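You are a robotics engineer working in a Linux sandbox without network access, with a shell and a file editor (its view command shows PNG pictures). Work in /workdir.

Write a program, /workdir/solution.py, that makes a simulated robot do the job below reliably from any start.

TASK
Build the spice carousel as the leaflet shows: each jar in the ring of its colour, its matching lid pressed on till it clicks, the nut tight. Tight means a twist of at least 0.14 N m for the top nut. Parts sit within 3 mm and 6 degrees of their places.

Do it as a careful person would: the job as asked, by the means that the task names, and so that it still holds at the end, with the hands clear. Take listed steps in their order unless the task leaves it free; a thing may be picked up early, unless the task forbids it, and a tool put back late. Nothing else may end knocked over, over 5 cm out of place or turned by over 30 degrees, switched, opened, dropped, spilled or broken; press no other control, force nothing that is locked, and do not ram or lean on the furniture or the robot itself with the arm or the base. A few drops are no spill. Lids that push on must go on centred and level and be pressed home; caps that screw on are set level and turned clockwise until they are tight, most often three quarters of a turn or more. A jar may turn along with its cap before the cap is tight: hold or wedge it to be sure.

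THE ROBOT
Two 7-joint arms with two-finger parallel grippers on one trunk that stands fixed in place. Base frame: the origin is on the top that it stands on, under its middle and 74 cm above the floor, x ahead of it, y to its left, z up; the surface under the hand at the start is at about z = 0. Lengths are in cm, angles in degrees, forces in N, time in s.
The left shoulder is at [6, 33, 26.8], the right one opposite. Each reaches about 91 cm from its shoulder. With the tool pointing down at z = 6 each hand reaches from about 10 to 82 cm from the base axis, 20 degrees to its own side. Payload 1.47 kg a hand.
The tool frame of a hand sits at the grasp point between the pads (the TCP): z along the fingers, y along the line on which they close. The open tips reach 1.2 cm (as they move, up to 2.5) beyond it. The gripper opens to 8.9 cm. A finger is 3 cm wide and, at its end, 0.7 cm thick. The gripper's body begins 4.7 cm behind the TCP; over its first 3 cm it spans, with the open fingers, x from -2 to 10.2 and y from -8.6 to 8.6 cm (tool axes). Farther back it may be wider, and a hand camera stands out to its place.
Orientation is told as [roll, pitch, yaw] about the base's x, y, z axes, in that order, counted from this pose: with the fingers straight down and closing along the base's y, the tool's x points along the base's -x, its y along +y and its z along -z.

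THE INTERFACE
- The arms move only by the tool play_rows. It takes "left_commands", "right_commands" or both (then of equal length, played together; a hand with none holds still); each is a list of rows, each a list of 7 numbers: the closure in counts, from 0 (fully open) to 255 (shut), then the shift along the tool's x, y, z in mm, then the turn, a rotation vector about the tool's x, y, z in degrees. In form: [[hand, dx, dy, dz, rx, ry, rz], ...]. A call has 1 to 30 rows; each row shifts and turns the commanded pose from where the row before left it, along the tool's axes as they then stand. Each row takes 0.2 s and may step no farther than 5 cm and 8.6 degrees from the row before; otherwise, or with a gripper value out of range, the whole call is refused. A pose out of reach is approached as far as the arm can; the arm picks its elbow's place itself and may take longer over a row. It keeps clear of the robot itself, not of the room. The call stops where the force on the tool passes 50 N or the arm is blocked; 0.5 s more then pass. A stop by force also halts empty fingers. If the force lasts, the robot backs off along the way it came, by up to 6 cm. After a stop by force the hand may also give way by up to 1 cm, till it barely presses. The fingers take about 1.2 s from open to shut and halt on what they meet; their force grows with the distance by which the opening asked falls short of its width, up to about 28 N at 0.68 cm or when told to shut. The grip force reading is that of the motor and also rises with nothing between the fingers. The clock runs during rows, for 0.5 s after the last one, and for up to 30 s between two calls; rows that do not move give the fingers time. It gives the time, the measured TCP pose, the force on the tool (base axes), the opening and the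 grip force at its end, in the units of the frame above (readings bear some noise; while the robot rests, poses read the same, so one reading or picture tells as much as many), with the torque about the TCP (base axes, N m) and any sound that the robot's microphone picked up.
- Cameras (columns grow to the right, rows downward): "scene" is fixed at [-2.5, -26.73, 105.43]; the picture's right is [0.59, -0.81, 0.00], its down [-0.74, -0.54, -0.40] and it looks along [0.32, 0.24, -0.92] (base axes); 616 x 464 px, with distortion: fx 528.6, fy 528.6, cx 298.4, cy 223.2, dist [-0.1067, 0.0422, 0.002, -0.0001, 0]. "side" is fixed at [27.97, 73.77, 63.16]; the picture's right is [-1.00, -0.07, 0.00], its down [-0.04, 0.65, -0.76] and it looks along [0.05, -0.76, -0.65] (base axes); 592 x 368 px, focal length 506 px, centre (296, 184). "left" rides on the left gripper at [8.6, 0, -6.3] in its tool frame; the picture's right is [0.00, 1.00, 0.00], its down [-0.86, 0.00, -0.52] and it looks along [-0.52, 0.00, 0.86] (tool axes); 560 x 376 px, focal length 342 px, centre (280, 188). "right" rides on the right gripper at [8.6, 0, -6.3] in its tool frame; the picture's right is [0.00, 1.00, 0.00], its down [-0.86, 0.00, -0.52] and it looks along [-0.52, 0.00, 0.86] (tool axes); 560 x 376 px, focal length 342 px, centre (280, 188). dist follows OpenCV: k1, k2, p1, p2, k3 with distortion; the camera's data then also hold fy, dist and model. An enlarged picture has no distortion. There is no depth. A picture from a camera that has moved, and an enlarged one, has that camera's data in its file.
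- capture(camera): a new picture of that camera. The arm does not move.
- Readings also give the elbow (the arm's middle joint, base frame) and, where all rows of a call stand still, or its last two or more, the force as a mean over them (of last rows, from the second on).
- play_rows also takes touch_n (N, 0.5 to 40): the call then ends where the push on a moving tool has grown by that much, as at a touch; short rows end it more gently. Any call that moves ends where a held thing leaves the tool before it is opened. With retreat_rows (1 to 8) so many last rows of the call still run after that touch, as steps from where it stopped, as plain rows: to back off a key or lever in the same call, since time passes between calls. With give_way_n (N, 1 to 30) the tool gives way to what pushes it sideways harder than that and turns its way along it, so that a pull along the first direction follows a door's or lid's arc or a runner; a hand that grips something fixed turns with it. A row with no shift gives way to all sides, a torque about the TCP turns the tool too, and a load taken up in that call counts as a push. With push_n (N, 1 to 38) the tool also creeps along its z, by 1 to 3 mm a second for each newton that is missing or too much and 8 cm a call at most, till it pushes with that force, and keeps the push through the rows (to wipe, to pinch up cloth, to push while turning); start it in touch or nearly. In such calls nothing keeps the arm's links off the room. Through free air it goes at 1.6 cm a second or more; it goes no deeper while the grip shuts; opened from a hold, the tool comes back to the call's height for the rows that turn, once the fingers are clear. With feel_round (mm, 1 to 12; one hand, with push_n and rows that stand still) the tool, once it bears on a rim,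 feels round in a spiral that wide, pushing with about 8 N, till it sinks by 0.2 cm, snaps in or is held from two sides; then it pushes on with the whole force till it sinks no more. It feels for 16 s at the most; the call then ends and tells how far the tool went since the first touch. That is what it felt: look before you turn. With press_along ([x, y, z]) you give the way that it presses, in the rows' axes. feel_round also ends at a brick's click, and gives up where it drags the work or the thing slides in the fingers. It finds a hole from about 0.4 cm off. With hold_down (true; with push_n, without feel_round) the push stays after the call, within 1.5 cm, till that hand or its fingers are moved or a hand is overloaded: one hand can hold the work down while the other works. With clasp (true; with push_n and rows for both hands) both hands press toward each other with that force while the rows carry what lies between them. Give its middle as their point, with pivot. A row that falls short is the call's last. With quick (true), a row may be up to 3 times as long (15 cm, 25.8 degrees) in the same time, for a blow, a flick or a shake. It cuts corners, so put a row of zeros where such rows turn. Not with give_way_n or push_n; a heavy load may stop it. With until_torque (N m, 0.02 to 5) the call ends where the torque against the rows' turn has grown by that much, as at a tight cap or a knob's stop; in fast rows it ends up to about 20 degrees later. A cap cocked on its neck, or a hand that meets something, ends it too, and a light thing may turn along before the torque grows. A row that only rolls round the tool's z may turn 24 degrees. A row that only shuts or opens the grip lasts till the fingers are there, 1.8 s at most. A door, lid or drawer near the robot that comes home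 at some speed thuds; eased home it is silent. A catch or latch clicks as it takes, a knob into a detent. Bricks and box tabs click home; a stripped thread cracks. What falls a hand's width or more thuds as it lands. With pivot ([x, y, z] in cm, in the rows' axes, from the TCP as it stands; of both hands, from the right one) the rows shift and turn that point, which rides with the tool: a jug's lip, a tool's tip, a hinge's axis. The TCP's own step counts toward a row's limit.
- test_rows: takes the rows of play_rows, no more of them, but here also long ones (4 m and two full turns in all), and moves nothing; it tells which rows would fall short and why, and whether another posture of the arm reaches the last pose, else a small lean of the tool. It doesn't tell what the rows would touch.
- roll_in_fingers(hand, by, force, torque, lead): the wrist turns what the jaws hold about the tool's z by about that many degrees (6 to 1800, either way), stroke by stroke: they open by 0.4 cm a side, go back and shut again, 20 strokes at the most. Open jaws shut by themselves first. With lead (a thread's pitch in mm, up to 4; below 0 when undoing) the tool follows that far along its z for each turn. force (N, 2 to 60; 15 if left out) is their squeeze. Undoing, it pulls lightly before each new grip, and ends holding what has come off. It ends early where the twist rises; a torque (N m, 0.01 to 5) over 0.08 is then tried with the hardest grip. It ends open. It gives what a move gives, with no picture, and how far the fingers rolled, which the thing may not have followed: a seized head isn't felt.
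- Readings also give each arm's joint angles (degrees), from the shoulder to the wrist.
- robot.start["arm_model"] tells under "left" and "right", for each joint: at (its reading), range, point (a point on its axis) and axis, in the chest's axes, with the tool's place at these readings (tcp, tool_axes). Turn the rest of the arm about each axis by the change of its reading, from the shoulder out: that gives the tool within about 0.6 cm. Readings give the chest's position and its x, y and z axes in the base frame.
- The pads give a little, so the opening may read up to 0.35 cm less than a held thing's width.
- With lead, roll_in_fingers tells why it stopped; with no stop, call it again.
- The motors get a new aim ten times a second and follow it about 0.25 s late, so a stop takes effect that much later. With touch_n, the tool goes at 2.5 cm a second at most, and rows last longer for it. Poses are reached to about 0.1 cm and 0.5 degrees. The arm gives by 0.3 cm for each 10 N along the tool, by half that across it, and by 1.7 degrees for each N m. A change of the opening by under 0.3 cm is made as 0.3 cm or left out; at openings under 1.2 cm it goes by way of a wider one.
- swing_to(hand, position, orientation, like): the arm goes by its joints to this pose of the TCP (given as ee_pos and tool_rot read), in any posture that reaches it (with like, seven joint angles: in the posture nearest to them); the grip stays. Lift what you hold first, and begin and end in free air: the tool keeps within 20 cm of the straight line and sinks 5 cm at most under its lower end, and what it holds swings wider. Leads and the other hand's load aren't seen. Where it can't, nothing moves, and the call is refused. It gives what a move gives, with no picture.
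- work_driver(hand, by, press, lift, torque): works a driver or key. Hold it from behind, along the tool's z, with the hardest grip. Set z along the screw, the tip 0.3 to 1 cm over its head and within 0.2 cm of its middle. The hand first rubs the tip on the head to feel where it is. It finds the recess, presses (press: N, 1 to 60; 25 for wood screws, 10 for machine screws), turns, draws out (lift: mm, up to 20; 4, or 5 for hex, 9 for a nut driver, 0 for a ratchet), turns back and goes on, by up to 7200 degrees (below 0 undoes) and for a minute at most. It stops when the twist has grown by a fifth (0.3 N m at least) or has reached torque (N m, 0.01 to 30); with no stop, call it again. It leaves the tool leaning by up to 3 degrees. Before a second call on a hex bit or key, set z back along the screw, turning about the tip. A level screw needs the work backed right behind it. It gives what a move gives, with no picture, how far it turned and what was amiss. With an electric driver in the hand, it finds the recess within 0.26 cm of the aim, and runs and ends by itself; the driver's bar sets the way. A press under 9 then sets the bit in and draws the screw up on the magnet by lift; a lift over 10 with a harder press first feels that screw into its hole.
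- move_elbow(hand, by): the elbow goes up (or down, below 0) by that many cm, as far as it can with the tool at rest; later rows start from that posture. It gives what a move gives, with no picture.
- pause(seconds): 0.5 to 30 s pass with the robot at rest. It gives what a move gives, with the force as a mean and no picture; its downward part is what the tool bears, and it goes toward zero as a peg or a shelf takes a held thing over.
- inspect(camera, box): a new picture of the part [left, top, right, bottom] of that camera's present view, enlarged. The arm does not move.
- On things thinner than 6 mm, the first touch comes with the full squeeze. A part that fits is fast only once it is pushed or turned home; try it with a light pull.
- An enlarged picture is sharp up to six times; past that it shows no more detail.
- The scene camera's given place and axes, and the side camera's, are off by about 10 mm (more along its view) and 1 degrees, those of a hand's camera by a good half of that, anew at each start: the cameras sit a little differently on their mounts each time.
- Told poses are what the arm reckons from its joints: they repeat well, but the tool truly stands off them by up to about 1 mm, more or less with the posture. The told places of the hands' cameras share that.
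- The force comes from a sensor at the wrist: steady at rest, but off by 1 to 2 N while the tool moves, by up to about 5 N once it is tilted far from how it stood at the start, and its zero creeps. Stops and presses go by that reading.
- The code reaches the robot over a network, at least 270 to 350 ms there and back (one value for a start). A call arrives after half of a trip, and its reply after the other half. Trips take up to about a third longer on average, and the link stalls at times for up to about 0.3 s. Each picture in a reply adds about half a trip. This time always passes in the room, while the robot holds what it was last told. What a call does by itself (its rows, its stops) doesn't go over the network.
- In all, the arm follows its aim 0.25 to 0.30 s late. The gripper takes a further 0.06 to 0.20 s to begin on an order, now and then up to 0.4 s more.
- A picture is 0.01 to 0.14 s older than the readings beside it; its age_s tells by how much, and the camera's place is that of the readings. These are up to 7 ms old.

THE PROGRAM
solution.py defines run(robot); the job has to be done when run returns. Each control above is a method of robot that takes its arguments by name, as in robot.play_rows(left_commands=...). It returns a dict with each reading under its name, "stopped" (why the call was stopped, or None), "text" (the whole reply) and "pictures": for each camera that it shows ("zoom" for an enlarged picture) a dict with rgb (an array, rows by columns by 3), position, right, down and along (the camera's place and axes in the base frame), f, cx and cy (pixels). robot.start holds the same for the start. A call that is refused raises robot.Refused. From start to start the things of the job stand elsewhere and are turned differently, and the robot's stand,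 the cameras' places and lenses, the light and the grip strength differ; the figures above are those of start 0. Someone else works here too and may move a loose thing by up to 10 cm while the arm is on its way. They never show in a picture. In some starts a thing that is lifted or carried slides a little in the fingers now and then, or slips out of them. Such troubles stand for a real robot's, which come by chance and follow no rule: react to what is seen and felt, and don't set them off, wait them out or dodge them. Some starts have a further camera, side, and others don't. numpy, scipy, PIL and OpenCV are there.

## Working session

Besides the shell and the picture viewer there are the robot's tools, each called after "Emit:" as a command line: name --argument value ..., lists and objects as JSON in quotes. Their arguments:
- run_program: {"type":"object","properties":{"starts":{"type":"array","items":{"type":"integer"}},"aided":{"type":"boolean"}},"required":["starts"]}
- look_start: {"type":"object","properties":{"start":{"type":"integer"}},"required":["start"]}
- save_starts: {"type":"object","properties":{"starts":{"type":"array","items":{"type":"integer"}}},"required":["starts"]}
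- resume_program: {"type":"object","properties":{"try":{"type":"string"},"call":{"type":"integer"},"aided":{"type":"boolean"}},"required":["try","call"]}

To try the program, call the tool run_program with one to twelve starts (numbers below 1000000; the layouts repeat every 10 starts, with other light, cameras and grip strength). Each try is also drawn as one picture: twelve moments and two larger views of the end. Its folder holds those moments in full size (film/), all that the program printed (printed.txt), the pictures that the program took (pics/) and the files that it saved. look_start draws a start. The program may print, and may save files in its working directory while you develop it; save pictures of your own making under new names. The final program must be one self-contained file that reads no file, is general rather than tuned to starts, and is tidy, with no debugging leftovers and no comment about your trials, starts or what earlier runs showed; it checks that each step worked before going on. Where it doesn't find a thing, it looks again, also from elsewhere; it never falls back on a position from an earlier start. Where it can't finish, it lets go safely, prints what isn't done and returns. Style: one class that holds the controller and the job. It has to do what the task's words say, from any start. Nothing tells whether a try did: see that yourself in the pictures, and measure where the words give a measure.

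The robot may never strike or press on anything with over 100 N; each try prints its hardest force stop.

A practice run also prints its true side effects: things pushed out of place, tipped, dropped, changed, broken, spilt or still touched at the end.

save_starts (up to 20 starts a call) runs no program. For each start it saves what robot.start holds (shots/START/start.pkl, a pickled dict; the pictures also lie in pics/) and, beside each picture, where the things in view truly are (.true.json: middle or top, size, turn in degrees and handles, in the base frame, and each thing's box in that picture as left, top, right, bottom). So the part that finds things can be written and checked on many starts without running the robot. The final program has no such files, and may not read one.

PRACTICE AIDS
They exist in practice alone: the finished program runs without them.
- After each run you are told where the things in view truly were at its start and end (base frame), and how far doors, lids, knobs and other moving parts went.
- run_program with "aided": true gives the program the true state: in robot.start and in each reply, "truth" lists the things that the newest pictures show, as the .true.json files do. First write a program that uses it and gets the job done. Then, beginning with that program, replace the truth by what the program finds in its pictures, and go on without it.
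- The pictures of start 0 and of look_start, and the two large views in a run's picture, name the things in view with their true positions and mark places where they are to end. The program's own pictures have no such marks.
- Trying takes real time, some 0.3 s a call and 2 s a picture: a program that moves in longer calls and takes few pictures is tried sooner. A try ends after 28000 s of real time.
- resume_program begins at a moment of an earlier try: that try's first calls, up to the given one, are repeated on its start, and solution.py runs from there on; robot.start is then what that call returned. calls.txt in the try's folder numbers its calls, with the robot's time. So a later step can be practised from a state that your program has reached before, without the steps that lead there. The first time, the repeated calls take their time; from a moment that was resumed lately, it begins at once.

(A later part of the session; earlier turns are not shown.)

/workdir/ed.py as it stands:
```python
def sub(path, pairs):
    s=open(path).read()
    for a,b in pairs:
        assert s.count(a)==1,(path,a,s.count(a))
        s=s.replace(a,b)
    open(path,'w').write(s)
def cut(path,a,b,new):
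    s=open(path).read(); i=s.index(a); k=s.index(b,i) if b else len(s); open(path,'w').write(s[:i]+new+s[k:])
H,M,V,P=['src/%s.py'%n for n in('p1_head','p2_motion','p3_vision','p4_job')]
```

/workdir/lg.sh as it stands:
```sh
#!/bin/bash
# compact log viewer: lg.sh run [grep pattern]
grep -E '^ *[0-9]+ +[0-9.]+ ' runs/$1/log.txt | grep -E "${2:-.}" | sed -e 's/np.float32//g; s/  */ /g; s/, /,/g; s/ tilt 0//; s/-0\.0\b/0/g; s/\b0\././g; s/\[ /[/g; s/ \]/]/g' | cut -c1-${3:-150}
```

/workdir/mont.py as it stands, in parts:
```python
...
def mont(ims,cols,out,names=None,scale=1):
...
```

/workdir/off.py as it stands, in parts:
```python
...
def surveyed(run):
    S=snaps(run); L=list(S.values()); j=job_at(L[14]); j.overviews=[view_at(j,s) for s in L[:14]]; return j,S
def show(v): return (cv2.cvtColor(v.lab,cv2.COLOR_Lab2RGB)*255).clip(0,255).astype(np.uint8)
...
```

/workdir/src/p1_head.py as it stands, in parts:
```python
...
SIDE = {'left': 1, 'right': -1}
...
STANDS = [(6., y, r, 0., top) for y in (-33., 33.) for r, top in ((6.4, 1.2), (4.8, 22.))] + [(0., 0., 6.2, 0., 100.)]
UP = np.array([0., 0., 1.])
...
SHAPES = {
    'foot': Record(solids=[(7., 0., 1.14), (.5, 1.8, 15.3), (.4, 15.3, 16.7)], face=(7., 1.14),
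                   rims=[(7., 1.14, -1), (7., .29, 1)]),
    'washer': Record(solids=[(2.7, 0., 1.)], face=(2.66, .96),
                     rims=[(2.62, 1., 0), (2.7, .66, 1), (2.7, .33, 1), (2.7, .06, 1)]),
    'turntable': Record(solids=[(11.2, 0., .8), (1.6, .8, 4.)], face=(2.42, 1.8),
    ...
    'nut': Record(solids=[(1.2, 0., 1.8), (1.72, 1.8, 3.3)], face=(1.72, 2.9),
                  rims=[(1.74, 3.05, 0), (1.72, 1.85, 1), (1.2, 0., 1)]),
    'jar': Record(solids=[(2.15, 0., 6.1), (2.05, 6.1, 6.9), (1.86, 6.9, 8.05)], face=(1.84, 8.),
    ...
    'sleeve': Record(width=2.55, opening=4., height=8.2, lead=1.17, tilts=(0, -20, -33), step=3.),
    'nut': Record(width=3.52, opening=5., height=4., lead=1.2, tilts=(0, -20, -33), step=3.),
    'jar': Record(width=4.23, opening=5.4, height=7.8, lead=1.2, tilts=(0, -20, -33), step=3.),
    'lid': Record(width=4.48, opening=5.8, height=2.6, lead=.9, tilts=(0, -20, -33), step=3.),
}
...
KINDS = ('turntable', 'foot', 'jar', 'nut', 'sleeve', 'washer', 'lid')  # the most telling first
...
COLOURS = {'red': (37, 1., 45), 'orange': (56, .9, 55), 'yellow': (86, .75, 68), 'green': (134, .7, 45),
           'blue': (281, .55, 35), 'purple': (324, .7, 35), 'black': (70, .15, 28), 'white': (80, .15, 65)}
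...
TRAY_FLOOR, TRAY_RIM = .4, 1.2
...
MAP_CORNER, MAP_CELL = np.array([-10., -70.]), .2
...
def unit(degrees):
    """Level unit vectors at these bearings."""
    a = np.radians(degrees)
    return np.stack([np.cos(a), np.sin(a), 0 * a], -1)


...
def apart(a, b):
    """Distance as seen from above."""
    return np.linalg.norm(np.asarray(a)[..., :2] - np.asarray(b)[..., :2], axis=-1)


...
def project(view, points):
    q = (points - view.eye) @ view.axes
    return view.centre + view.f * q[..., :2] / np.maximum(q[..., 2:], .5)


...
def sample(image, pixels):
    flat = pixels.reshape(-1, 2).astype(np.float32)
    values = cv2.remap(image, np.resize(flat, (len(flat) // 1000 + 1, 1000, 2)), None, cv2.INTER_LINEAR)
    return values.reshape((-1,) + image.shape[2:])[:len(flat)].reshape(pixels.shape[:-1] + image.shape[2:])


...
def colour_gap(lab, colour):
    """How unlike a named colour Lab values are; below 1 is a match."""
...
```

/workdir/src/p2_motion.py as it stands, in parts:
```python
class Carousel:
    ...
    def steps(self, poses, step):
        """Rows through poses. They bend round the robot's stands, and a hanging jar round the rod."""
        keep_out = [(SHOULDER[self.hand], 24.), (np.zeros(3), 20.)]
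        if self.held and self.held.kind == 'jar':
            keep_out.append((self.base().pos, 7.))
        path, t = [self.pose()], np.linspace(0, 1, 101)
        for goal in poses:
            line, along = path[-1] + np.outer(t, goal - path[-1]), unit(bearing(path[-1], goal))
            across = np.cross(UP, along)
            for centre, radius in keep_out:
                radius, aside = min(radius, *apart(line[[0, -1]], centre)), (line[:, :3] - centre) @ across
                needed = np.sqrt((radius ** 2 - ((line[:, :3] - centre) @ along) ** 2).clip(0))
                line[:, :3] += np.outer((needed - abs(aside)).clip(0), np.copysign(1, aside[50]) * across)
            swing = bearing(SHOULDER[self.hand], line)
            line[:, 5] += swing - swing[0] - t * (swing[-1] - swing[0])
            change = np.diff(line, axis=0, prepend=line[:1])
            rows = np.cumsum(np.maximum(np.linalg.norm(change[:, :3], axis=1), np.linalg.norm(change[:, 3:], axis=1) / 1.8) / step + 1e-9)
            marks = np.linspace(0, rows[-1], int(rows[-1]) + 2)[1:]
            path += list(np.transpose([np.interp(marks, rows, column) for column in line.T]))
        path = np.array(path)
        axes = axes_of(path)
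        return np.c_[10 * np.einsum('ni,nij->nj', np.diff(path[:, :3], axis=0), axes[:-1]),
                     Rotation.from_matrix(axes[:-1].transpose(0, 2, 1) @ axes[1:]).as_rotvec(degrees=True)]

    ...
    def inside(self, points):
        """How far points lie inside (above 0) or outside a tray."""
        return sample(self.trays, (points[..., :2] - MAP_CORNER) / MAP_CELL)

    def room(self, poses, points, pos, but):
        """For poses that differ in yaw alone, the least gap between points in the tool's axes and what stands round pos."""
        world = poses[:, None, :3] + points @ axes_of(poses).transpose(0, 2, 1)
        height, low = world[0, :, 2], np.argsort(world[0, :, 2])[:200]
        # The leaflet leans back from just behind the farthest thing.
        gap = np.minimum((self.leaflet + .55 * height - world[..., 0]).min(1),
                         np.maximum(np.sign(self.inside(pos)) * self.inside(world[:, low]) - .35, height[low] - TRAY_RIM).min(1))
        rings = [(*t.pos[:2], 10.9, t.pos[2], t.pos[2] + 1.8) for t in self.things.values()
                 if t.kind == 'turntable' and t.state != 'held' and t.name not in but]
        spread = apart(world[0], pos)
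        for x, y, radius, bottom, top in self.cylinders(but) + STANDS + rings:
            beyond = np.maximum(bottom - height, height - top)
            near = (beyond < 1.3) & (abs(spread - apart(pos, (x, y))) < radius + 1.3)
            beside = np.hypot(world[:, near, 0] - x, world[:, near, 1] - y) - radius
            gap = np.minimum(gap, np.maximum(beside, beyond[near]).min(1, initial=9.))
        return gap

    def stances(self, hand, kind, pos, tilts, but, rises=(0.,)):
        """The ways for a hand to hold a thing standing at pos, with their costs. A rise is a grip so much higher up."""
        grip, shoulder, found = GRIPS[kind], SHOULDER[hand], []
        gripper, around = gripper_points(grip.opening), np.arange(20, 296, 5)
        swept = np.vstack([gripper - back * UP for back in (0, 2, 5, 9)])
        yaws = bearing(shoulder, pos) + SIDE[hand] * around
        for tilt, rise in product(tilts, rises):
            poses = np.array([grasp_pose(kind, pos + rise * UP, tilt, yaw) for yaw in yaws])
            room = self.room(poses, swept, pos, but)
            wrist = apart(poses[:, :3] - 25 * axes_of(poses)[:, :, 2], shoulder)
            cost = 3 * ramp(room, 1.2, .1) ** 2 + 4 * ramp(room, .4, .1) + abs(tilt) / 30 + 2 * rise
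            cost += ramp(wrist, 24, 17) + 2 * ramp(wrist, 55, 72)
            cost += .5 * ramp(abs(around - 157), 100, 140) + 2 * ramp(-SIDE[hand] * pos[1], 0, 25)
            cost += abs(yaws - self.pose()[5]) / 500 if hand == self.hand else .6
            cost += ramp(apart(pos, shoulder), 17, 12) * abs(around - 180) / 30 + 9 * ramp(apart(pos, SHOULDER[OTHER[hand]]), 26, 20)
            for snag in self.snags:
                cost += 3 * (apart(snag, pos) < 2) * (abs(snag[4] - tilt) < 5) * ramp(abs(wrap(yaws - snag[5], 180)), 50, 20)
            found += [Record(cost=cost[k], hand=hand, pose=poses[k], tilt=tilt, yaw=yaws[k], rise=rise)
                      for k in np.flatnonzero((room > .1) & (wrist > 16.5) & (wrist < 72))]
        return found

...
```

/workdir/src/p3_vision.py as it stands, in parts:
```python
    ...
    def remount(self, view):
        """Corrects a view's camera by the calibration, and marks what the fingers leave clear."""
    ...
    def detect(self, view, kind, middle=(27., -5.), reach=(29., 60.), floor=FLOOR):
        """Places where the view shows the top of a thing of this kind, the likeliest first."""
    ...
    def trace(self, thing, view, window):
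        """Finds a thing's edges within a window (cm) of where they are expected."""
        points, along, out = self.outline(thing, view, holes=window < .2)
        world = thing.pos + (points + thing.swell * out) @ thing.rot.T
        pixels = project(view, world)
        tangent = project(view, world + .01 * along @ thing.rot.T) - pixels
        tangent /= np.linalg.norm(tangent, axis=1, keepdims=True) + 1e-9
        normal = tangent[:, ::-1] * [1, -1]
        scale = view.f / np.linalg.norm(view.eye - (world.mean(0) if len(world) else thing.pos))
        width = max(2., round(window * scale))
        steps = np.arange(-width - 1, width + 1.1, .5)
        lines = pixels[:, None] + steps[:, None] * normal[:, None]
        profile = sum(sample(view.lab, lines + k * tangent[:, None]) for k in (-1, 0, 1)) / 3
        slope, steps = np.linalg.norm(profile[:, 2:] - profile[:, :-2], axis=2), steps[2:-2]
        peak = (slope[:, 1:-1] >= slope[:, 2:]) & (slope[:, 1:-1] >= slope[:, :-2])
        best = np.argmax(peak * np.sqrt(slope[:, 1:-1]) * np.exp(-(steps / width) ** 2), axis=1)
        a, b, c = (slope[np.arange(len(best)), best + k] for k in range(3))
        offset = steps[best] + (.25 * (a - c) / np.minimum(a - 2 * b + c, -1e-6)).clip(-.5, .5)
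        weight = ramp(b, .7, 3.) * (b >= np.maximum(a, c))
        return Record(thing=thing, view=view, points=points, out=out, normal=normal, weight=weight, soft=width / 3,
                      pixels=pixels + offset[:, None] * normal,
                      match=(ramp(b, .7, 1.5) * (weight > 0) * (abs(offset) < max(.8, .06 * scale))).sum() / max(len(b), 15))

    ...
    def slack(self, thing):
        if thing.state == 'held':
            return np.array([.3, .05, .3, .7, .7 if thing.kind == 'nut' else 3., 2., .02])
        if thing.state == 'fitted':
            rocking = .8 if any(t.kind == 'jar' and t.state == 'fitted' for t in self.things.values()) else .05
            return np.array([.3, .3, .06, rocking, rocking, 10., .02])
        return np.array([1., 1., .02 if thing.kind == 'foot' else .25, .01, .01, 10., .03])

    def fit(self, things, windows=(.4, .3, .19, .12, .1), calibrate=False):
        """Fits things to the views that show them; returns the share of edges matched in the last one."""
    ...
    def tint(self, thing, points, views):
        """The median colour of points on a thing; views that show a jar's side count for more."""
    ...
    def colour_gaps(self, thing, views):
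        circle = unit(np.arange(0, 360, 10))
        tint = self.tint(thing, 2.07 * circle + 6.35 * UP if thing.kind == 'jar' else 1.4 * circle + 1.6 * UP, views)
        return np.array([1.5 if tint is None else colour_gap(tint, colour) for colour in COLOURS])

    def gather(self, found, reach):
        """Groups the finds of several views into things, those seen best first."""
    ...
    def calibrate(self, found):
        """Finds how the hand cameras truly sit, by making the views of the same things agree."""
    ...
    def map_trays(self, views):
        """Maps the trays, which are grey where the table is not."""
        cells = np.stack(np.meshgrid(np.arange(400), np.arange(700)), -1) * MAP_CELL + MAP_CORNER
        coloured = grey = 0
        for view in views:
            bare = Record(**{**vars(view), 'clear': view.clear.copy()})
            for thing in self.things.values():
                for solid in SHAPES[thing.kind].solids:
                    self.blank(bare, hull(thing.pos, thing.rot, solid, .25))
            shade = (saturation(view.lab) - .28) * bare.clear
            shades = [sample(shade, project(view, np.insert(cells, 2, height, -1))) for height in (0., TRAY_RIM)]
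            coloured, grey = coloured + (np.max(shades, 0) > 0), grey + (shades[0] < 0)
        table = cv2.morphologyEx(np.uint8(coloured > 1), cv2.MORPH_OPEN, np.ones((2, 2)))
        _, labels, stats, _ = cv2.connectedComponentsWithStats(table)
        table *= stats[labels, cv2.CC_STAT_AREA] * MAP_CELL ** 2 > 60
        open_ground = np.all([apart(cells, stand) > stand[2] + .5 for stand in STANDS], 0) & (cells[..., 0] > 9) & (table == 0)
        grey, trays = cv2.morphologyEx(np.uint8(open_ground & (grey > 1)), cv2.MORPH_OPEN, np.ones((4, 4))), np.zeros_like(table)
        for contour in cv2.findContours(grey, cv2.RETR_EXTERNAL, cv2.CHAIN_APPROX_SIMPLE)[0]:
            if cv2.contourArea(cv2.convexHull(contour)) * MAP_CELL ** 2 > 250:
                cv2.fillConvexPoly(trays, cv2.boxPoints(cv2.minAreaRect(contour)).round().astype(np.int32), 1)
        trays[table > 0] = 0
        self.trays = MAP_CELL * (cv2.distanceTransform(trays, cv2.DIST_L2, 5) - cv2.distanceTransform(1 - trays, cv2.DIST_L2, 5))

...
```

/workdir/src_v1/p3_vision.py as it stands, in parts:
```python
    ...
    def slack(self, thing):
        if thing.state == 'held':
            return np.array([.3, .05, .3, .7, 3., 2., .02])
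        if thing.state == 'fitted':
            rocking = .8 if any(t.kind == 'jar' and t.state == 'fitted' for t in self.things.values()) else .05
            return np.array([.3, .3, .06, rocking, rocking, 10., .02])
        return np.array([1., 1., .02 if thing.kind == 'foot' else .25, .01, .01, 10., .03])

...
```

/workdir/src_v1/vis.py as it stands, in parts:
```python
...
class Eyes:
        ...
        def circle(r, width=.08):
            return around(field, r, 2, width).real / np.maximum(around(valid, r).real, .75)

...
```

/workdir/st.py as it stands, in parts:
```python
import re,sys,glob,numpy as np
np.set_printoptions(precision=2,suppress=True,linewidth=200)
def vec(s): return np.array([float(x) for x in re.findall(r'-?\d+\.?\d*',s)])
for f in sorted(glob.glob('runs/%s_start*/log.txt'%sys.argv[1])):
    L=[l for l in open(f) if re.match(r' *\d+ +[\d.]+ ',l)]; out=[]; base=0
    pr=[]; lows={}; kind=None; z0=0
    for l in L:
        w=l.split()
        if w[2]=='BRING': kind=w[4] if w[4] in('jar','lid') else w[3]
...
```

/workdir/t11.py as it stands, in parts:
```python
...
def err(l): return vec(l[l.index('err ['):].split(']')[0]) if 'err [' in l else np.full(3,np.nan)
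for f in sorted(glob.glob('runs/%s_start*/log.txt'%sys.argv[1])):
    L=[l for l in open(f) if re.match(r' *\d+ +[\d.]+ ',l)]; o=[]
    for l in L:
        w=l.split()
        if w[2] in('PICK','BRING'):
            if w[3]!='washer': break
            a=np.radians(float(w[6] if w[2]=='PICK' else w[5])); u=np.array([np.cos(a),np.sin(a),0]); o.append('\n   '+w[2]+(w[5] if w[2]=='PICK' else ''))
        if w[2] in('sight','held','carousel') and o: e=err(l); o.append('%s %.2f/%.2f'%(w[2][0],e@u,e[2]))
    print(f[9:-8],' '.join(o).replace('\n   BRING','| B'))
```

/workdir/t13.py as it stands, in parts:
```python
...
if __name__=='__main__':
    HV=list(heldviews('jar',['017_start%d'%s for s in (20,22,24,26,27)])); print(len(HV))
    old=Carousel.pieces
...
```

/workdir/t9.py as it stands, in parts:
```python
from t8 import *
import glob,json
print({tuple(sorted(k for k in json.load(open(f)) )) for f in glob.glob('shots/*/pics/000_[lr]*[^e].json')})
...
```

```bash
cd /workdir; cp -r src src_v2; python3 st.py 017 | cut -c1-260; cat t7.py; cat sn.py mont.py; for k in washer turntable sleeve nut jar lid; do echo $k $(grep -h " held .*$k m" runs/017_start2*/log.txt | sed 's/.* m \([0-9.]*\).*/\1/' | sort -n | awk '{a[NR]=$1} END{print NR, a[1],a[2],a[3],a[int(NR/10)+1],a[int(NR/2)],a[NR]}'); done; grep -h WATCH runs/017_start2*/log.txt | cut -c1-120
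```

```text
start20 NO:1.3/21 +:3.7/25 :0.4/27 :0.4/27 :1.4/22 :0.5/28 :0.5/27 :1.3/21 :1.5/21
     was 13.82 1.83 | tur 13.93 6.77 F 2.75 | sle 13.90 6.96 | nut 16.35 | jar 3.51 3.45 3.45 3.51 3.55 3.56 3.50 3.46 | lid 10.70 10.66 10.67 10.65 10.69 10.69 10.65 10.67
start21 
     
start22 :0.4/26 :1.2/22 NO:1.4/22 +:3.5/31 :1.3/22 :0.6/25 :1.2/22 :0.2/27
     was 16.32 F 1.57 | tur 13.94 12.00 F 2.65 | sle 13.93 6.71 | nut 16.46 | jar 3.88 3.89 3.89 3.96 F 3.95 F 3.90 3.96 F 4.01 F 3.89 4.00 | lid 11.04 11.10 11.05 11.10 11.18 F 11.16 F 11.04 11.10 11.04 11.18 F 11.18
start23 NO:1.3/22 +:3.6/23 :0.4/26 :1.2/23 :1.2/23 NO:1.2/21 +:4.2/30 :1.4/22 :1.1/22 :1.1/23
     was 15.15 F 6.31 F 1.74 | tur 16.84 F 15.38 F 2.83 | sle 13.94 11.39 F 6.94 | nut 16.23 | jar 3.53 3.53 3.56 3.62 3.62 3.65 3.57 3.63 | lid 10.76 10.75 10.78 10.69 10.77 10.80 10.73 10.80
start24 :1.0/23 :1.1/23 :1.1/23 :0.8/25 :0.4/27 :0.4/28 :1.0/24 NO:1.2/26 +:4.6/27
     was 16.48 F 8.18 F 1.74 | tur 13.94 11.23 F 2.85 | sle 13.88 6.93 | nut 16.55 F 16.07 | jar 3.56 3.53 3.51 3.60 3.65 3.67 3.60 3.69 | lid 10.78 10.81 10.78 10.80 10.73 10.83 10.77 10.89
start25 :1.2/22 :0.4/27 :0.4/27 :1.3/23 :0.4/26 :0.6/26 :1.1/23 :1.2/22
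     was 16.36 F 6.44 F 1.60 | tur 15.02 F 6.23 F 2.66 | sle 13.74 6.72 | nut 15.99 | jar 3.42 3.53 3.61 3.63 3.66 3.60 3.65 3.68 | lid 10.83 10.77 10.82 10.80 10.80 10.87 10.83 10.83
start26 :1.4/21 :0.4/27 :0.9/26 :1.5/21 :1.3/24 :1.4/21 :1.2/23 :1.3/22
     was 16.52 F 1.71 | tur 14.16 F 2.85 | sle 13.87 6.93 | nut 16.45 | jar 3.43 3.38 3.51 3.47 5.17 F 4.19 F 4.03 F 3.57 3.55 4.33 F | lid 10.77 10.75 10.73 10.71 10.83 10.74 10.73 10.74
start27 NO:1.2/22 +:4.5/27 :0.5/27 NO:0.9/26 +:3.2/31 :1.1/27 :1.3/26 :0.9/26 :1.2/23 :1.2/22
     was 16.46 F 7.46 F 1.76 | tur 16.78 F 2.87 | sle 13.85 6.95 | nut 16.37 | jar 3.68 3.53 3.51 3.62 3.58 3.61 3.62 3.63 | lid 10.73 10.74 10.73 10.76 10.68 10.72 10.71 10.73
start28 :1.0/23 :0.5/27 :0.6/26 :0.8/26 :0.6/26 :1.0/19 :1.2/22 NO:1.0/26 +:3.6/27
     was 16.58 F 1.76 | tur 15.19 F 2.84 | sle 13.95 6.89 | nut 16.26 | jar 3.61 3.56 3.54 3.54 3.59 3.61 3.61 3.59 | lid 10.79 10.79 10.84 10.77 10.69 10.73 10.75 10.82
start29 
     was 13.87 1.64 | tur 16.63 F
from off import *
ims=[]
for run in ('016_start0','016_start2','016_start13'):
    j,S=surveyed(run); t0=time.time(); j.map_trays(j.overviews); print(time.time()-t0)
    d=j.trays.T[::-1,::-1]; im=np.repeat((128+d*25).clip(0,255).astype(np.uint8)[...,None],3,2); im[abs(d)<.21]=(255,0,0)
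    for t in j.things.values():
        c=(t.pos[:2]-MAP_CORNER)/MAP_CELL; cv2.circle(im,(int(699-c[1]),int(399-c[0])),int(SHAPES[t.kind].solids[0][0]*5),(0,200,0))
    ims.append(im)
mont(ims,2,'view/a.png')
import pickle,glob,sys,cv2,numpy as np
from mont import mont
def snaps(run):
    S=pickle.load(open('runs/%s/snaps.pkl'%run,'rb')); F=[f for f in sorted(glob.glob('runs/%s/pics/*.png'%run),key=lambda f:int(f.split('/')[-1].split('_')[0])) if not f.split('/')[-1].startswith('000')]
    for s,f in zip(S,F): s['file']=f
    return {s['n']:s for s in S if 'file' in s}
def rgb(s): return cv2.imread(s['file'])[...,::-1]
if __name__=='__main__':
    S=snaps(sys.argv[1]); n=[int(a) for a in sys.argv[3:]]
    if not n: print(list(S))
    else: mont([rgb(S[k]) for k in n],int(sys.argv[2]),'view/a.png',n,.75 if int(sys.argv[2])>2 else 1)
import sys,pickle,cv2,numpy as np
def mont(ims,cols,out,names=None,scale=1):
    ims=[cv2.resize(i,None,fx=scale,fy=scale,interpolation=cv2.INTER_AREA if scale<1 else cv2.INTER_CUBIC) for i in ims]
    H=max(i.shape[0] for i in ims);W=max(i.shape[1] for i in ims)
    o=np.zeros((H*((len(ims)+cols-1)//cols),W*cols,3),np.uint8)
    for k,i in enumerate(ims):
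        y,x=(k//cols)*H,(k%cols)*W
        o[y:y+i.shape[0],x:x+i.shape[1]]=i
        if names: cv2.putText(o,str(names[k]),(x+4,y+16),0,.55,(0,255,0),1)
    cv2.imwrite(out,o[...,::-1])
if __name__=='__main__':
    P=pickle.load(open(sys.argv[1],'rb')); n=sys.argv[4:] or list(P)
    mont([P[k]['rgb'] for k in n],int(sys.argv[3]),sys.argv[2],n)
washer 34 0.88 0.91 0.94 0.95 1.00 1.00
turntable 18 0.69 0.70 0.72 0.70 0.77 0.80
sleeve 16 0.93 0.97 0.97 0.97 1.00 1.00
nut 24 0.63 0.73 0.74 0.74 0.86 0.95
jar 157 0.61 0.72 0.79 0.90 0.96 1.00
lid 149 0.84 0.87 0.89 0.96 1.00 1.00
 167  507.6 WATCH red jar [36.4, 7.1, 4.4] -> [41.5, 6.8, 4.4] tilt 0
 296  741.1 WATCH white jar [42.8, 25.2, 4.4] -> [47.9, 20.8, 4.4] tilt 0
 116  252.8 WATCH nut [24.2, -45.5, 2.2] -> [29.9, -46.5, 2.2] tilt 0
 195  569.7 WATCH green jar [25.9, 6.4, 4.4] -> [27.2, 13.4, 4.4] tilt 0
 352  869.5 WATCH white jar [40.0, 9.1, 4.4] -> [32.2, 11.3, 4.4] tilt 0
 191  534.1 WATCH green jar [25.9, 22.3, 4.4] -> [31.8, 16.0, 4.4] tilt 0
 111  221.4 WATCH nut [25.2, -47.1, 2.2] -> [34.5, -48.4, 2.2] tilt 0
  31   57.7 WATCH foot [34.5, -13.2, 8.4] -> [30.7, -18.9, 8.4] tilt 0
```

```bash
cd /workdir; cat > e1.py <<'EOF'
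from ed import *
sub(H,[("rims=[(2.62, 1., 0), (2.7, .66, 1), (2.7, .33, 1), (2.7, .06, 1)]","rims=[(2.54, 1., 0), (2.62, .66, 1), (2.62, .33, 1), (2.6, .05, 1)]"),
("rims=[(1.74, 3.05, 0), (1.72, 1.85, 1), (1.2, 0., 1)]","rims=[(1.72, 3., 0), (1.72, 1.8, 1), (1.2, 0., 1)]"),
("opening=5., height=4., lead=1.2","opening=5., height=3.3, lead=1.2"),
("opening=5.4, height=7.8, lead=1.2","opening=5.4, height=6.9, lead=1.2"),
("opening=5.8, height=2.6, lead=.9","opening=5.8, height=2.55, lead=.9"),
])
sub(M,[("""        gap = np.minimum((self.leaflet + .55 * height - world[..., 0]).min(1),
                         np.maximum(np.sign(self.inside(pos)) * self.inside(world[:, low]) - .35, height[low] - TRAY_RIM).min(1))
""","""        gap = (self.leaflet + .55 * height - world[..., 0]).min(1)
        # A tray's rim is shunned but rules nothing out, since the map is rough and the fingers come down gently.
        rim = np.maximum(np.sign(self.inside(pos)) * self.inside(world[:, low]) - .35, height[low] - TRAY_RIM).min(1)
        gap = np.minimum(gap, np.maximum(rim, .2 + .03 * rim))
"""),
("if self.held and self.held.kind == 'jar':","if self.held and self.held.colour:"),
("and a hanging jar round the rod","and a jar or lid round the rod"),
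])
sub(V,[("holes=window < .2)","holes=window < .2 and thing.state != 'held')"),
("[.3, .05, .3, .7, .7 if thing.kind == 'nut' else 3., 2., .02]","[.3, .05, .3, .7, 3., 2., .02]"),
(".02 if thing.kind == 'foot' else .25,",".02 if thing.kind == 'foot' else .25 if self.trays is None else .07,"),
("""        open_ground = np.all([apart(cells, stand) > stand[2] + .5 for stand in STANDS], 0) & (cells[..., 0] > 9) & (table == 0)
""","""        open_ground = np.all([apart(cells, stand) > stand[2] + .5 for stand in STANDS], 0) & (table == 0)
        open_ground &= (cells[..., 0] > 9) & (cells[..., 0] < self.leaflet + .5)
"""),
("""                cv2.fillConvexPoly(trays, cv2.boxPoints(cv2.minAreaRect(contour)).round().astype(np.int32), 1)
""","""                box = cv2.boxPoints(cv2.minAreaRect(contour))
                cv2.fillConvexPoly(trays, cv2.convexHull(np.vstack([box, box + [2.5 / MAP_CELL, 0]]).round().astype(np.int32)), 1)
"""),
])
EOF
python3 e1.py; cat > t7.py <<'EOF'
from off import *
import glob
ims=[]
for run in sorted(glob.glob('runs/%s_start*'%sys.argv[1])) if 0 else ['017_start%d'%k for k in range(20,30)]:
    j,S=surveyed(run); j.trays=None; j.mount={h:np.zeros(7) for h in SIDE}; j.things={}
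    for v in j.overviews: j.remount(v)
    j.calibrate([f for v in j.overviews for k in KINDS for f in j.detect(v,k)])
    j.leaflet=max([45.] + [t.pos[0] + SHAPES[t.kind].solids[0][0] + .5 for t in j.things.values()])
    j.map_trays(j.overviews)
    T={}
    for s in list(S.values())[:14]: T.update(s['truth'])
    def errs():
        E=np.array([t.pos+UP*(SHAPES[t.kind].solids[-1][2] if t.kind!='nut' else 3.5)/2-T[n]['centre'] for n,t in j.things.items() if n in T]); return E.mean(0).round(2),E.std(0).round(2)
    a=errs(); m0={h:j.mount[h].copy() for h in SIDE}
    for t in j.things.values(): t.pos[2]=TRAY_FLOOR*(j.inside(t.pos)>0)
    j.fit(list(j.things.values()),(.19,.12,.1),calibrate=True)
    print(run,len(j.things),*a,'->',*errs(),(j.mount['left']-m0['left'])[:3].round(2),(j.mount['right']-m0['right'])[:3].round(2))
    d=j.trays.T[::-1,::-1]; im=np.repeat((128+d*25).clip(0,255).astype(np.uint8)[...,None],3,2); im[abs(d)<.21]=(255,0,0)
    for t in j.things.values():
        c=(t.pos[:2]-MAP_CORNER)/MAP_CELL; cv2.circle(im,(int(699-c[1]),int(399-c[0])),int(SHAPES[t.kind].solids[0][0]*5),(0,200,0) if t.pos[2]>.2 else (0,0,255),2)
    ims.append(im[30:370,50:660])
mont(ims,3,'view/a.png',list(range(20,30)),.7)
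EOF
sed -i 's/^import glob/import glob,sys/' t7.py; time python3 t7.py 017
```

```text
017_start20 21 [-0.03  0.02 -0.06] [0.04 0.08 0.07] -> [-0.02  0.02 -0.01] [0.04 0.09 0.05] [-0.    0.06 -0.04] [ 0.    0.01 -0.05]Traceback (most recent call last):
  File "/workdir/t7.py", line 5, in <module>
    j,S=surveyed(run); j.trays=None; j.mount={h:np.zeros(7) for h in SIDE}; j.things={}
        ~~~~~~~~^^^^^
  File "/workdir/off.py", line 14, in surveyed
    S=snaps(run); L=list(S.values()); j=job_at(L[14]); j.overviews=[view_at(j,s) for s in L[:14]]; return j,S
                                               ~^^^^
IndexError: list index out of range

real	0m12.340s
user	0m12.149s
sys	0m0.683s
```

```bash
cd /workdir; sed -i 's/j=job_at(L\[14\])/j=job_at(L[min(14,len(L)-1)])/' off.py; time python3 t7.py 017
```

```text
017_start20 21 [-0.03  0.02 -0.06] [0.04 0.08 0.07] -> [-0.02  0.02 -0.01] [0.04 0.09 0.05] [-0.    0.06 -0.04] [ 0.    0.01 -0.05]
017_start21 20 [ 0.01 -0.04 -0.  ] [0.11 0.09 0.11] -> [ 0.02 -0.04  0.01] [0.13 0.1  0.07] [ 0.   -0.01  0.01] [-0.    0.01 -0.  ]
017_start22 21 [ 0.05 -0.12  0.16] [0.06 0.16 0.24] -> [ 0.04 -0.13  0.05] [0.07 0.16 0.07] [ 0.03 -0.18  0.18] [ 0.01  0.09 -0.18]
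017_start23 21 [ 0.04  0.09 -0.01] [0.09 0.04 0.04] -> [0.04 0.1  0.  ] [0.09 0.03 0.02] [-0.    0.02 -0.02] [ 0.    0.   -0.01]
017_start24 21 [ 0.1  -0.08  0.01] [0.08 0.03 0.07] -> [ 0.1  -0.08  0.01] [0.08 0.03 0.04] [ 0.    0.01 -0.01] [ 0.    0.01 -0.01]
017_start25 21 [ 0.05 -0.02  0.04] [0.06 0.11 0.07] -> [ 0.05 -0.02  0.02] [0.06 0.11 0.05] [ 0.   -0.02  0.01] [-0.   -0.    0.01]
017_start26 21 [-0.    0.04  0.  ] [0.06 0.08 0.08] -> [-0.    0.04  0.  ] [0.06 0.08 0.06] [ 0.   -0.01  0.  ] [0. 0. 0.]
017_start27 21 [ 0.02  0.09 -0.  ] [0.04 0.07 0.04] -> [0.02 0.09 0.01] [0.04 0.08 0.03] [ 0.    0.02 -0.01] [-0.    0.   -0.01]
017_start28 21 [0.03 0.05 0.01] [0.03 0.02 0.03] -> [0.03 0.05 0.01] [0.03 0.02 0.03] [ 0.  0. -0.] [ 0.  0. -0.]
017_start29 21 [0.26 0.34 0.02] [0.92 1.39 0.06] -> [0.26 0.34 0.01] [0.92 1.39 0.04] [ 0.   -0.01  0.  ] [-0.   -0.01  0.01]
real	1m50.513s
user	1m51.506s
sys	0m2.243s
```

View /workdir/view/a.png

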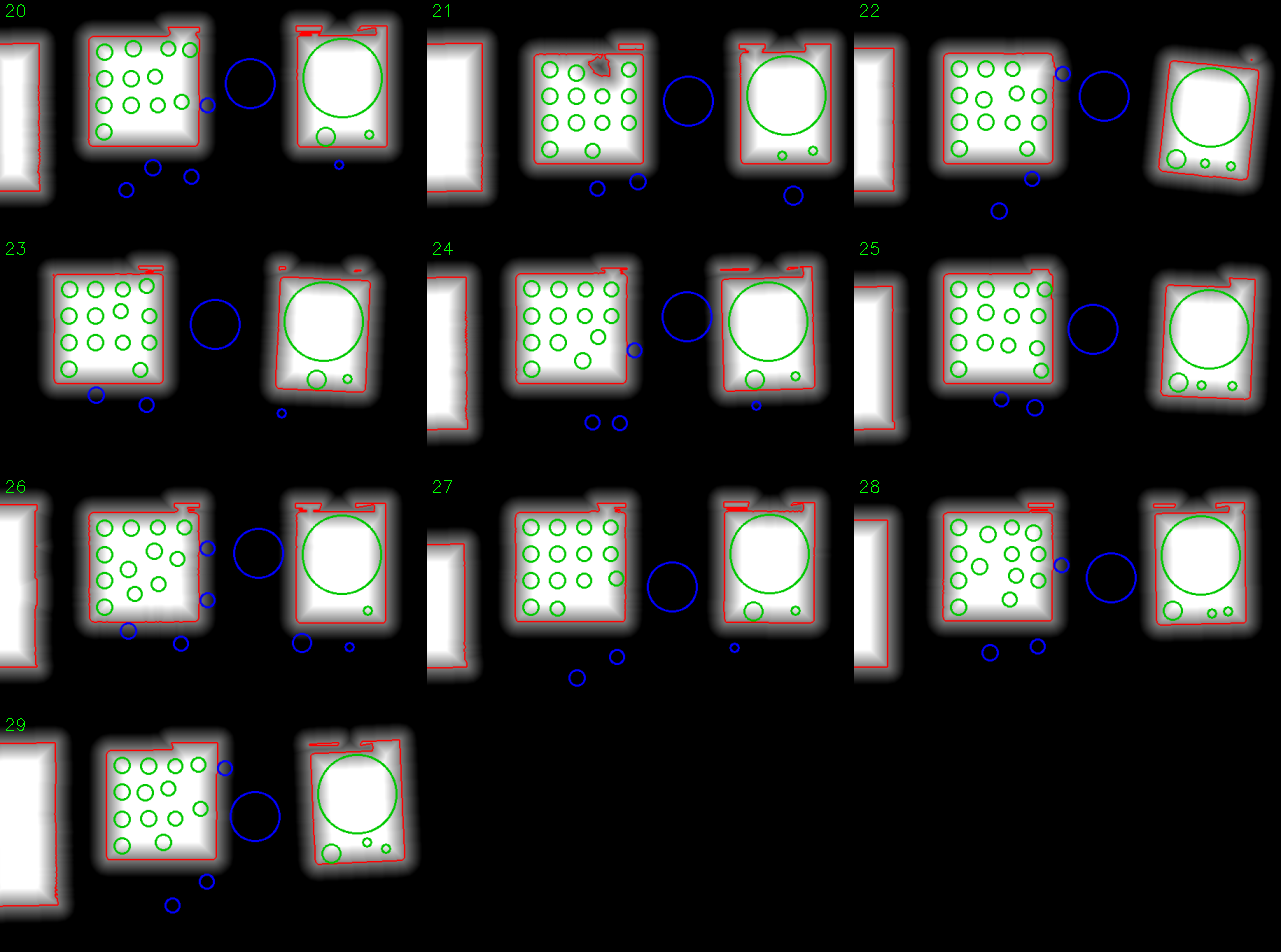

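```bash
cd /workdir; ./lg.sh 017_start21 . 110 | head -24 | awk '{print $3,$4,$5,$6,$7}' | tr '\n' ';'; cat > t14.py <<'EOF'
from off import *
j,S=surveyed('017_start21')
print([n for n in ['%s %s'%(c,k) for k in('jar','lid') for c in COLOURS] if n not in j.things])
F=[f for v in j.overviews for f in j.detect(v,'lid',(47,13),(4,4))]
for f in F: print(f.pos.round(1),round(f.score,2),j.overviews.index(f.view) if 0 else [k for k,v in enumerate(j.overviews) if v is f.view])
ims=[]
for v in j.overviews[:7]:
    u=project(v,np.array([47.,13.,2.])).astype(int); im=show(v)
    if 0<u[0]<560 and 0<u[1]<376: ims.append(cv2.getRectSubPix(im,(130,130),(float(u[0]),float(u[1]))))
mont(ims,4,'view/a.png',None,2)
EOF
python3 t14.py
```

```text
survey 20 [.08 -.46 .97;turntable [36.57 -42.82 .31] 5;foot [34.89 -14.99 -.02] 8;orange jar [28.74 9.6 .46];blue jar [28.77 2.02 .42];red jar [36.34 2.03 .49];green jar [20.65 12.59 .45];white jar [36.34 9.6 .47];yellow jar [43.91 2.02 .49];black jar [9.83 11.09 .];nut [20.63 -50.42 .26] 4;sleeve [19.35 -41.66 .17] 3;washer [7.78 -44.87 -.25] 3;yellow lid [36.33 17.19 .46];red lid [28.73 17.18 .44];blue lid [42.91 17.19 .46];green lid [21.13 24.79 .42];white lid [28.73 24.8 .44];orange lid [43.93 24.78 .45];black lid [36.33 24.78 .43];purple lid [11.96 -.53 .01];TROUBLE there is no room;TROUBLE there is no room;TROUBLE there is no room;['red jar', 'orange jar', 'yellow jar', 'green jar', 'blue jar', 'purple jar', 'black jar', 'white jar', 'red lid', 'orange lid', 'yellow lid', 'green lid', 'blue lid', 'purple lid', 'black lid', 'white lid']
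[44.2 16.8  0.2] 0.89 [0]
[47.9 12.9  0.2] 0.62 [2]
```

View /workdir/view/a.png

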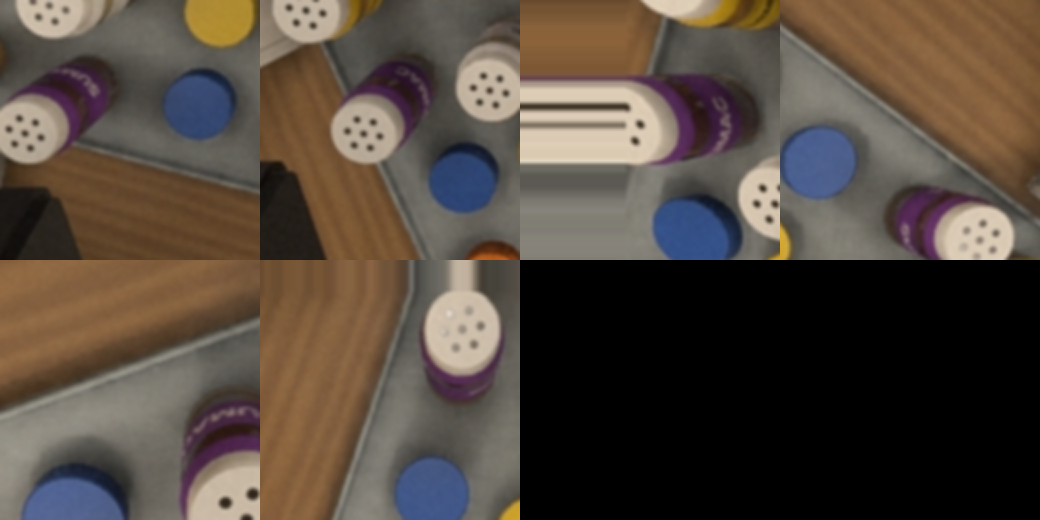

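```bash
cd /workdir; cat > t15.py <<'EOF'
from off import *
import sys
for k in range(20,30):
    j,S=surveyed('017_start%d'%k)
    if k==21:
        F=[f for v in j.overviews for f in j.detect(v,'jar',(44,9.6),(3,3))]
        j.things=copy.deepcopy(S[list(S)[-1]]['things']); print([(f.pos.round(1).tolist(),round(float(f.score),2)) for f in F])
        g=j.gather(F,.9)[0]; print(j.colour_gaps(g,g.views).round(2), j.tint(g,2.07*unit(np.arange(0,360,10))+6.35*UP,g.views)); continue
    out=[]
    for t in j.things.values():
        if t.kind=='jar':
            c=unit(np.arange(0,360,10)); g=j.colour_gaps(t,j.overviews); i=list(COLOURS).index(t.colour); out.append((i,'%s %.2f/%.2f'%(t.colour[:3],g[i],np.delete(g,i).min())))
            if t.colour=='purple': tint=j.tint(t,2.07*c+6.35*UP,j.overviews)
    print(k,' '.join(o for _,o in sorted(out)),tint.round(0))
EOF
python3 t15.py
```

```text
20 red 0.02/0.84 ora 0.03/0.90 yel 0.03/1.34 gre 0.01/2.17 blu 0.06/1.81 pur 0.13/2.09 bla 0.03/1.33 whi 0.00/1.33 [ 25.  26. -17.]
[([43.8, 9.9, 0.2], 0.65), ([43.3, 8.4, 0.2], 0.92), ([43.1, 9.8, 0.2], 0.81), ([43.7, 10.0, 0.2], 0.94)]
[2.22 3.03 4.35 6.52 3.18 1.28 1.27 2.13] [13.69 12.4  -1.99]
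22 red 0.04/0.90 ora 0.02/0.84 yel 0.07/1.30 gre 0.07/2.20 blu 0.13/1.82 pur 0.02/1.93 bla 0.00/1.29 whi 0.05/1.19 [ 28.  29. -21.]
23 red 0.09/0.78 ora 0.02/0.84 yel 0.13/1.23 gre 0.07/2.11 blu 0.00/1.61 pur 0.35/2.25 bla 0.47/1.20 whi 0.15/1.24 [ 25.  25. -14.]
24 red 0.01/0.85 ora 0.08/0.94 yel 0.04/1.41 gre 0.00/2.16 blu 0.02/1.82 pur 0.15/1.81 bla 0.04/1.26 whi 0.50/0.74 [ 21.  23. -19.]
25 red 0.15/0.72 ora 0.03/0.83 yel 0.18/1.18 gre 0.06/2.12 blu 0.01/1.60 pur 0.48/2.43 bla 0.21/1.29 whi 0.17/1.22 [ 40.  40. -19.]
26 red 0.06/0.80 ora 0.02/0.84 yel 0.18/1.18 gre 0.14/2.04 blu 0.02/1.41 pur 0.25/2.21 bla 0.36/1.17 whi 0.42/0.87 [ 28.  30. -17.]
27 red 0.03/0.83 ora 0.05/0.81 yel 0.21/1.15 gre 0.04/2.14 blu 0.04/1.64 pur 0.33/2.28 bla 0.28/1.23 whi 0.54/0.72 [ 19.  21. -12.]
28 red 0.09/0.78 ora 0.13/0.73 yel 0.35/1.02 gre 0.24/1.94 blu 0.10/1.58 pur 0.21/2.17 bla 0.54/1.01 whi 0.29/1.16 [ 29.  29. -18.]
29 red 0.05/0.81 ora 0.03/0.90 yel 0.03/1.40 gre 0.06/2.12 blu 0.03/1.87 pur 0.09/2.04 bla 0.00/1.26 whi 0.18/1.05 [ 25.  26. -17.]
```

```bash
cd /workdir; cat > t15.py <<'EOF'
from off import *
import sys
rng=np.random.default_rng(0); c=unit(np.arange(0,360,10))
sets={'shoulder':[(2.07,6.35)],'label':[(2.15,3.),(2.15,4.3)],'both':[(2.15,2.8),(2.15,4.5),(2.07,6.35)],'mid':[(2.15,3.6)],'all':[(2.15,2.8),(2.15,3.6),(2.15,4.4),(2.07,6.4)]}
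R={k:[] for k in sets}
for k in [20]+list(range(22,30)):
    j,S=surveyed('017_start%d'%k)
    for t in j.things.values():
        if t.kind=='jar':
            p=t.pos.copy(); i=list(COLOURS).index(t.colour)
            for rep in range(6):
                t.pos=p+np.r_[rng.normal(0,.15,2),rng.normal(0,.1)]; vs=[v for v in j.overviews if sample(v.clear,project(v,p[None]+8*UP))[0]>.9]; vs=[vs[a] for a in rng.permutation(len(vs))[:2]]
                for n,s in sets.items():
                    tint=j.tint(t,np.vstack([r*c+h*UP for r,h in s]),vs)
                    g=np.array([1.5 if tint is None else colour_gap(tint,col) for col in COLOURS]); R[n].append((i,g[i],np.delete(g,i).min()))
            t.pos=p
for n,r in R.items():
    r=np.array(r); print(n,'over1 %d wrong %d of %d'%((r[:,1]>1).sum(),(r[:,1]>r[:,2]).sum(),len(r)),[ '%.2f'%np.percentile(r[r[:,0]==i,1],90) for i in range(8)])
EOF
python3 t15.py
```

```text
shoulder over1 12 wrong 21 of 432 ['0.15', '0.15', '0.34', '0.79', '0.46', '1.06', '0.63', '0.73']
label over1 29 wrong 62 of 432 ['0.34', '0.18', '0.40', '0.82', '0.98', '1.38', '0.67', '1.11']
both over1 20 wrong 40 of 432 ['0.21', '0.18', '0.37', '0.85', '0.87', '1.28', '0.68', '0.95']
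mid over1 59 wrong 93 of 432 ['0.57', '0.18', '0.36', '0.99', '1.75', '1.59', '0.52', '1.19']
all over1 22 wrong 45 of 432 ['0.25', '0.15', '0.36', '0.77', '0.79', '1.28', '0.65', '0.99']
```

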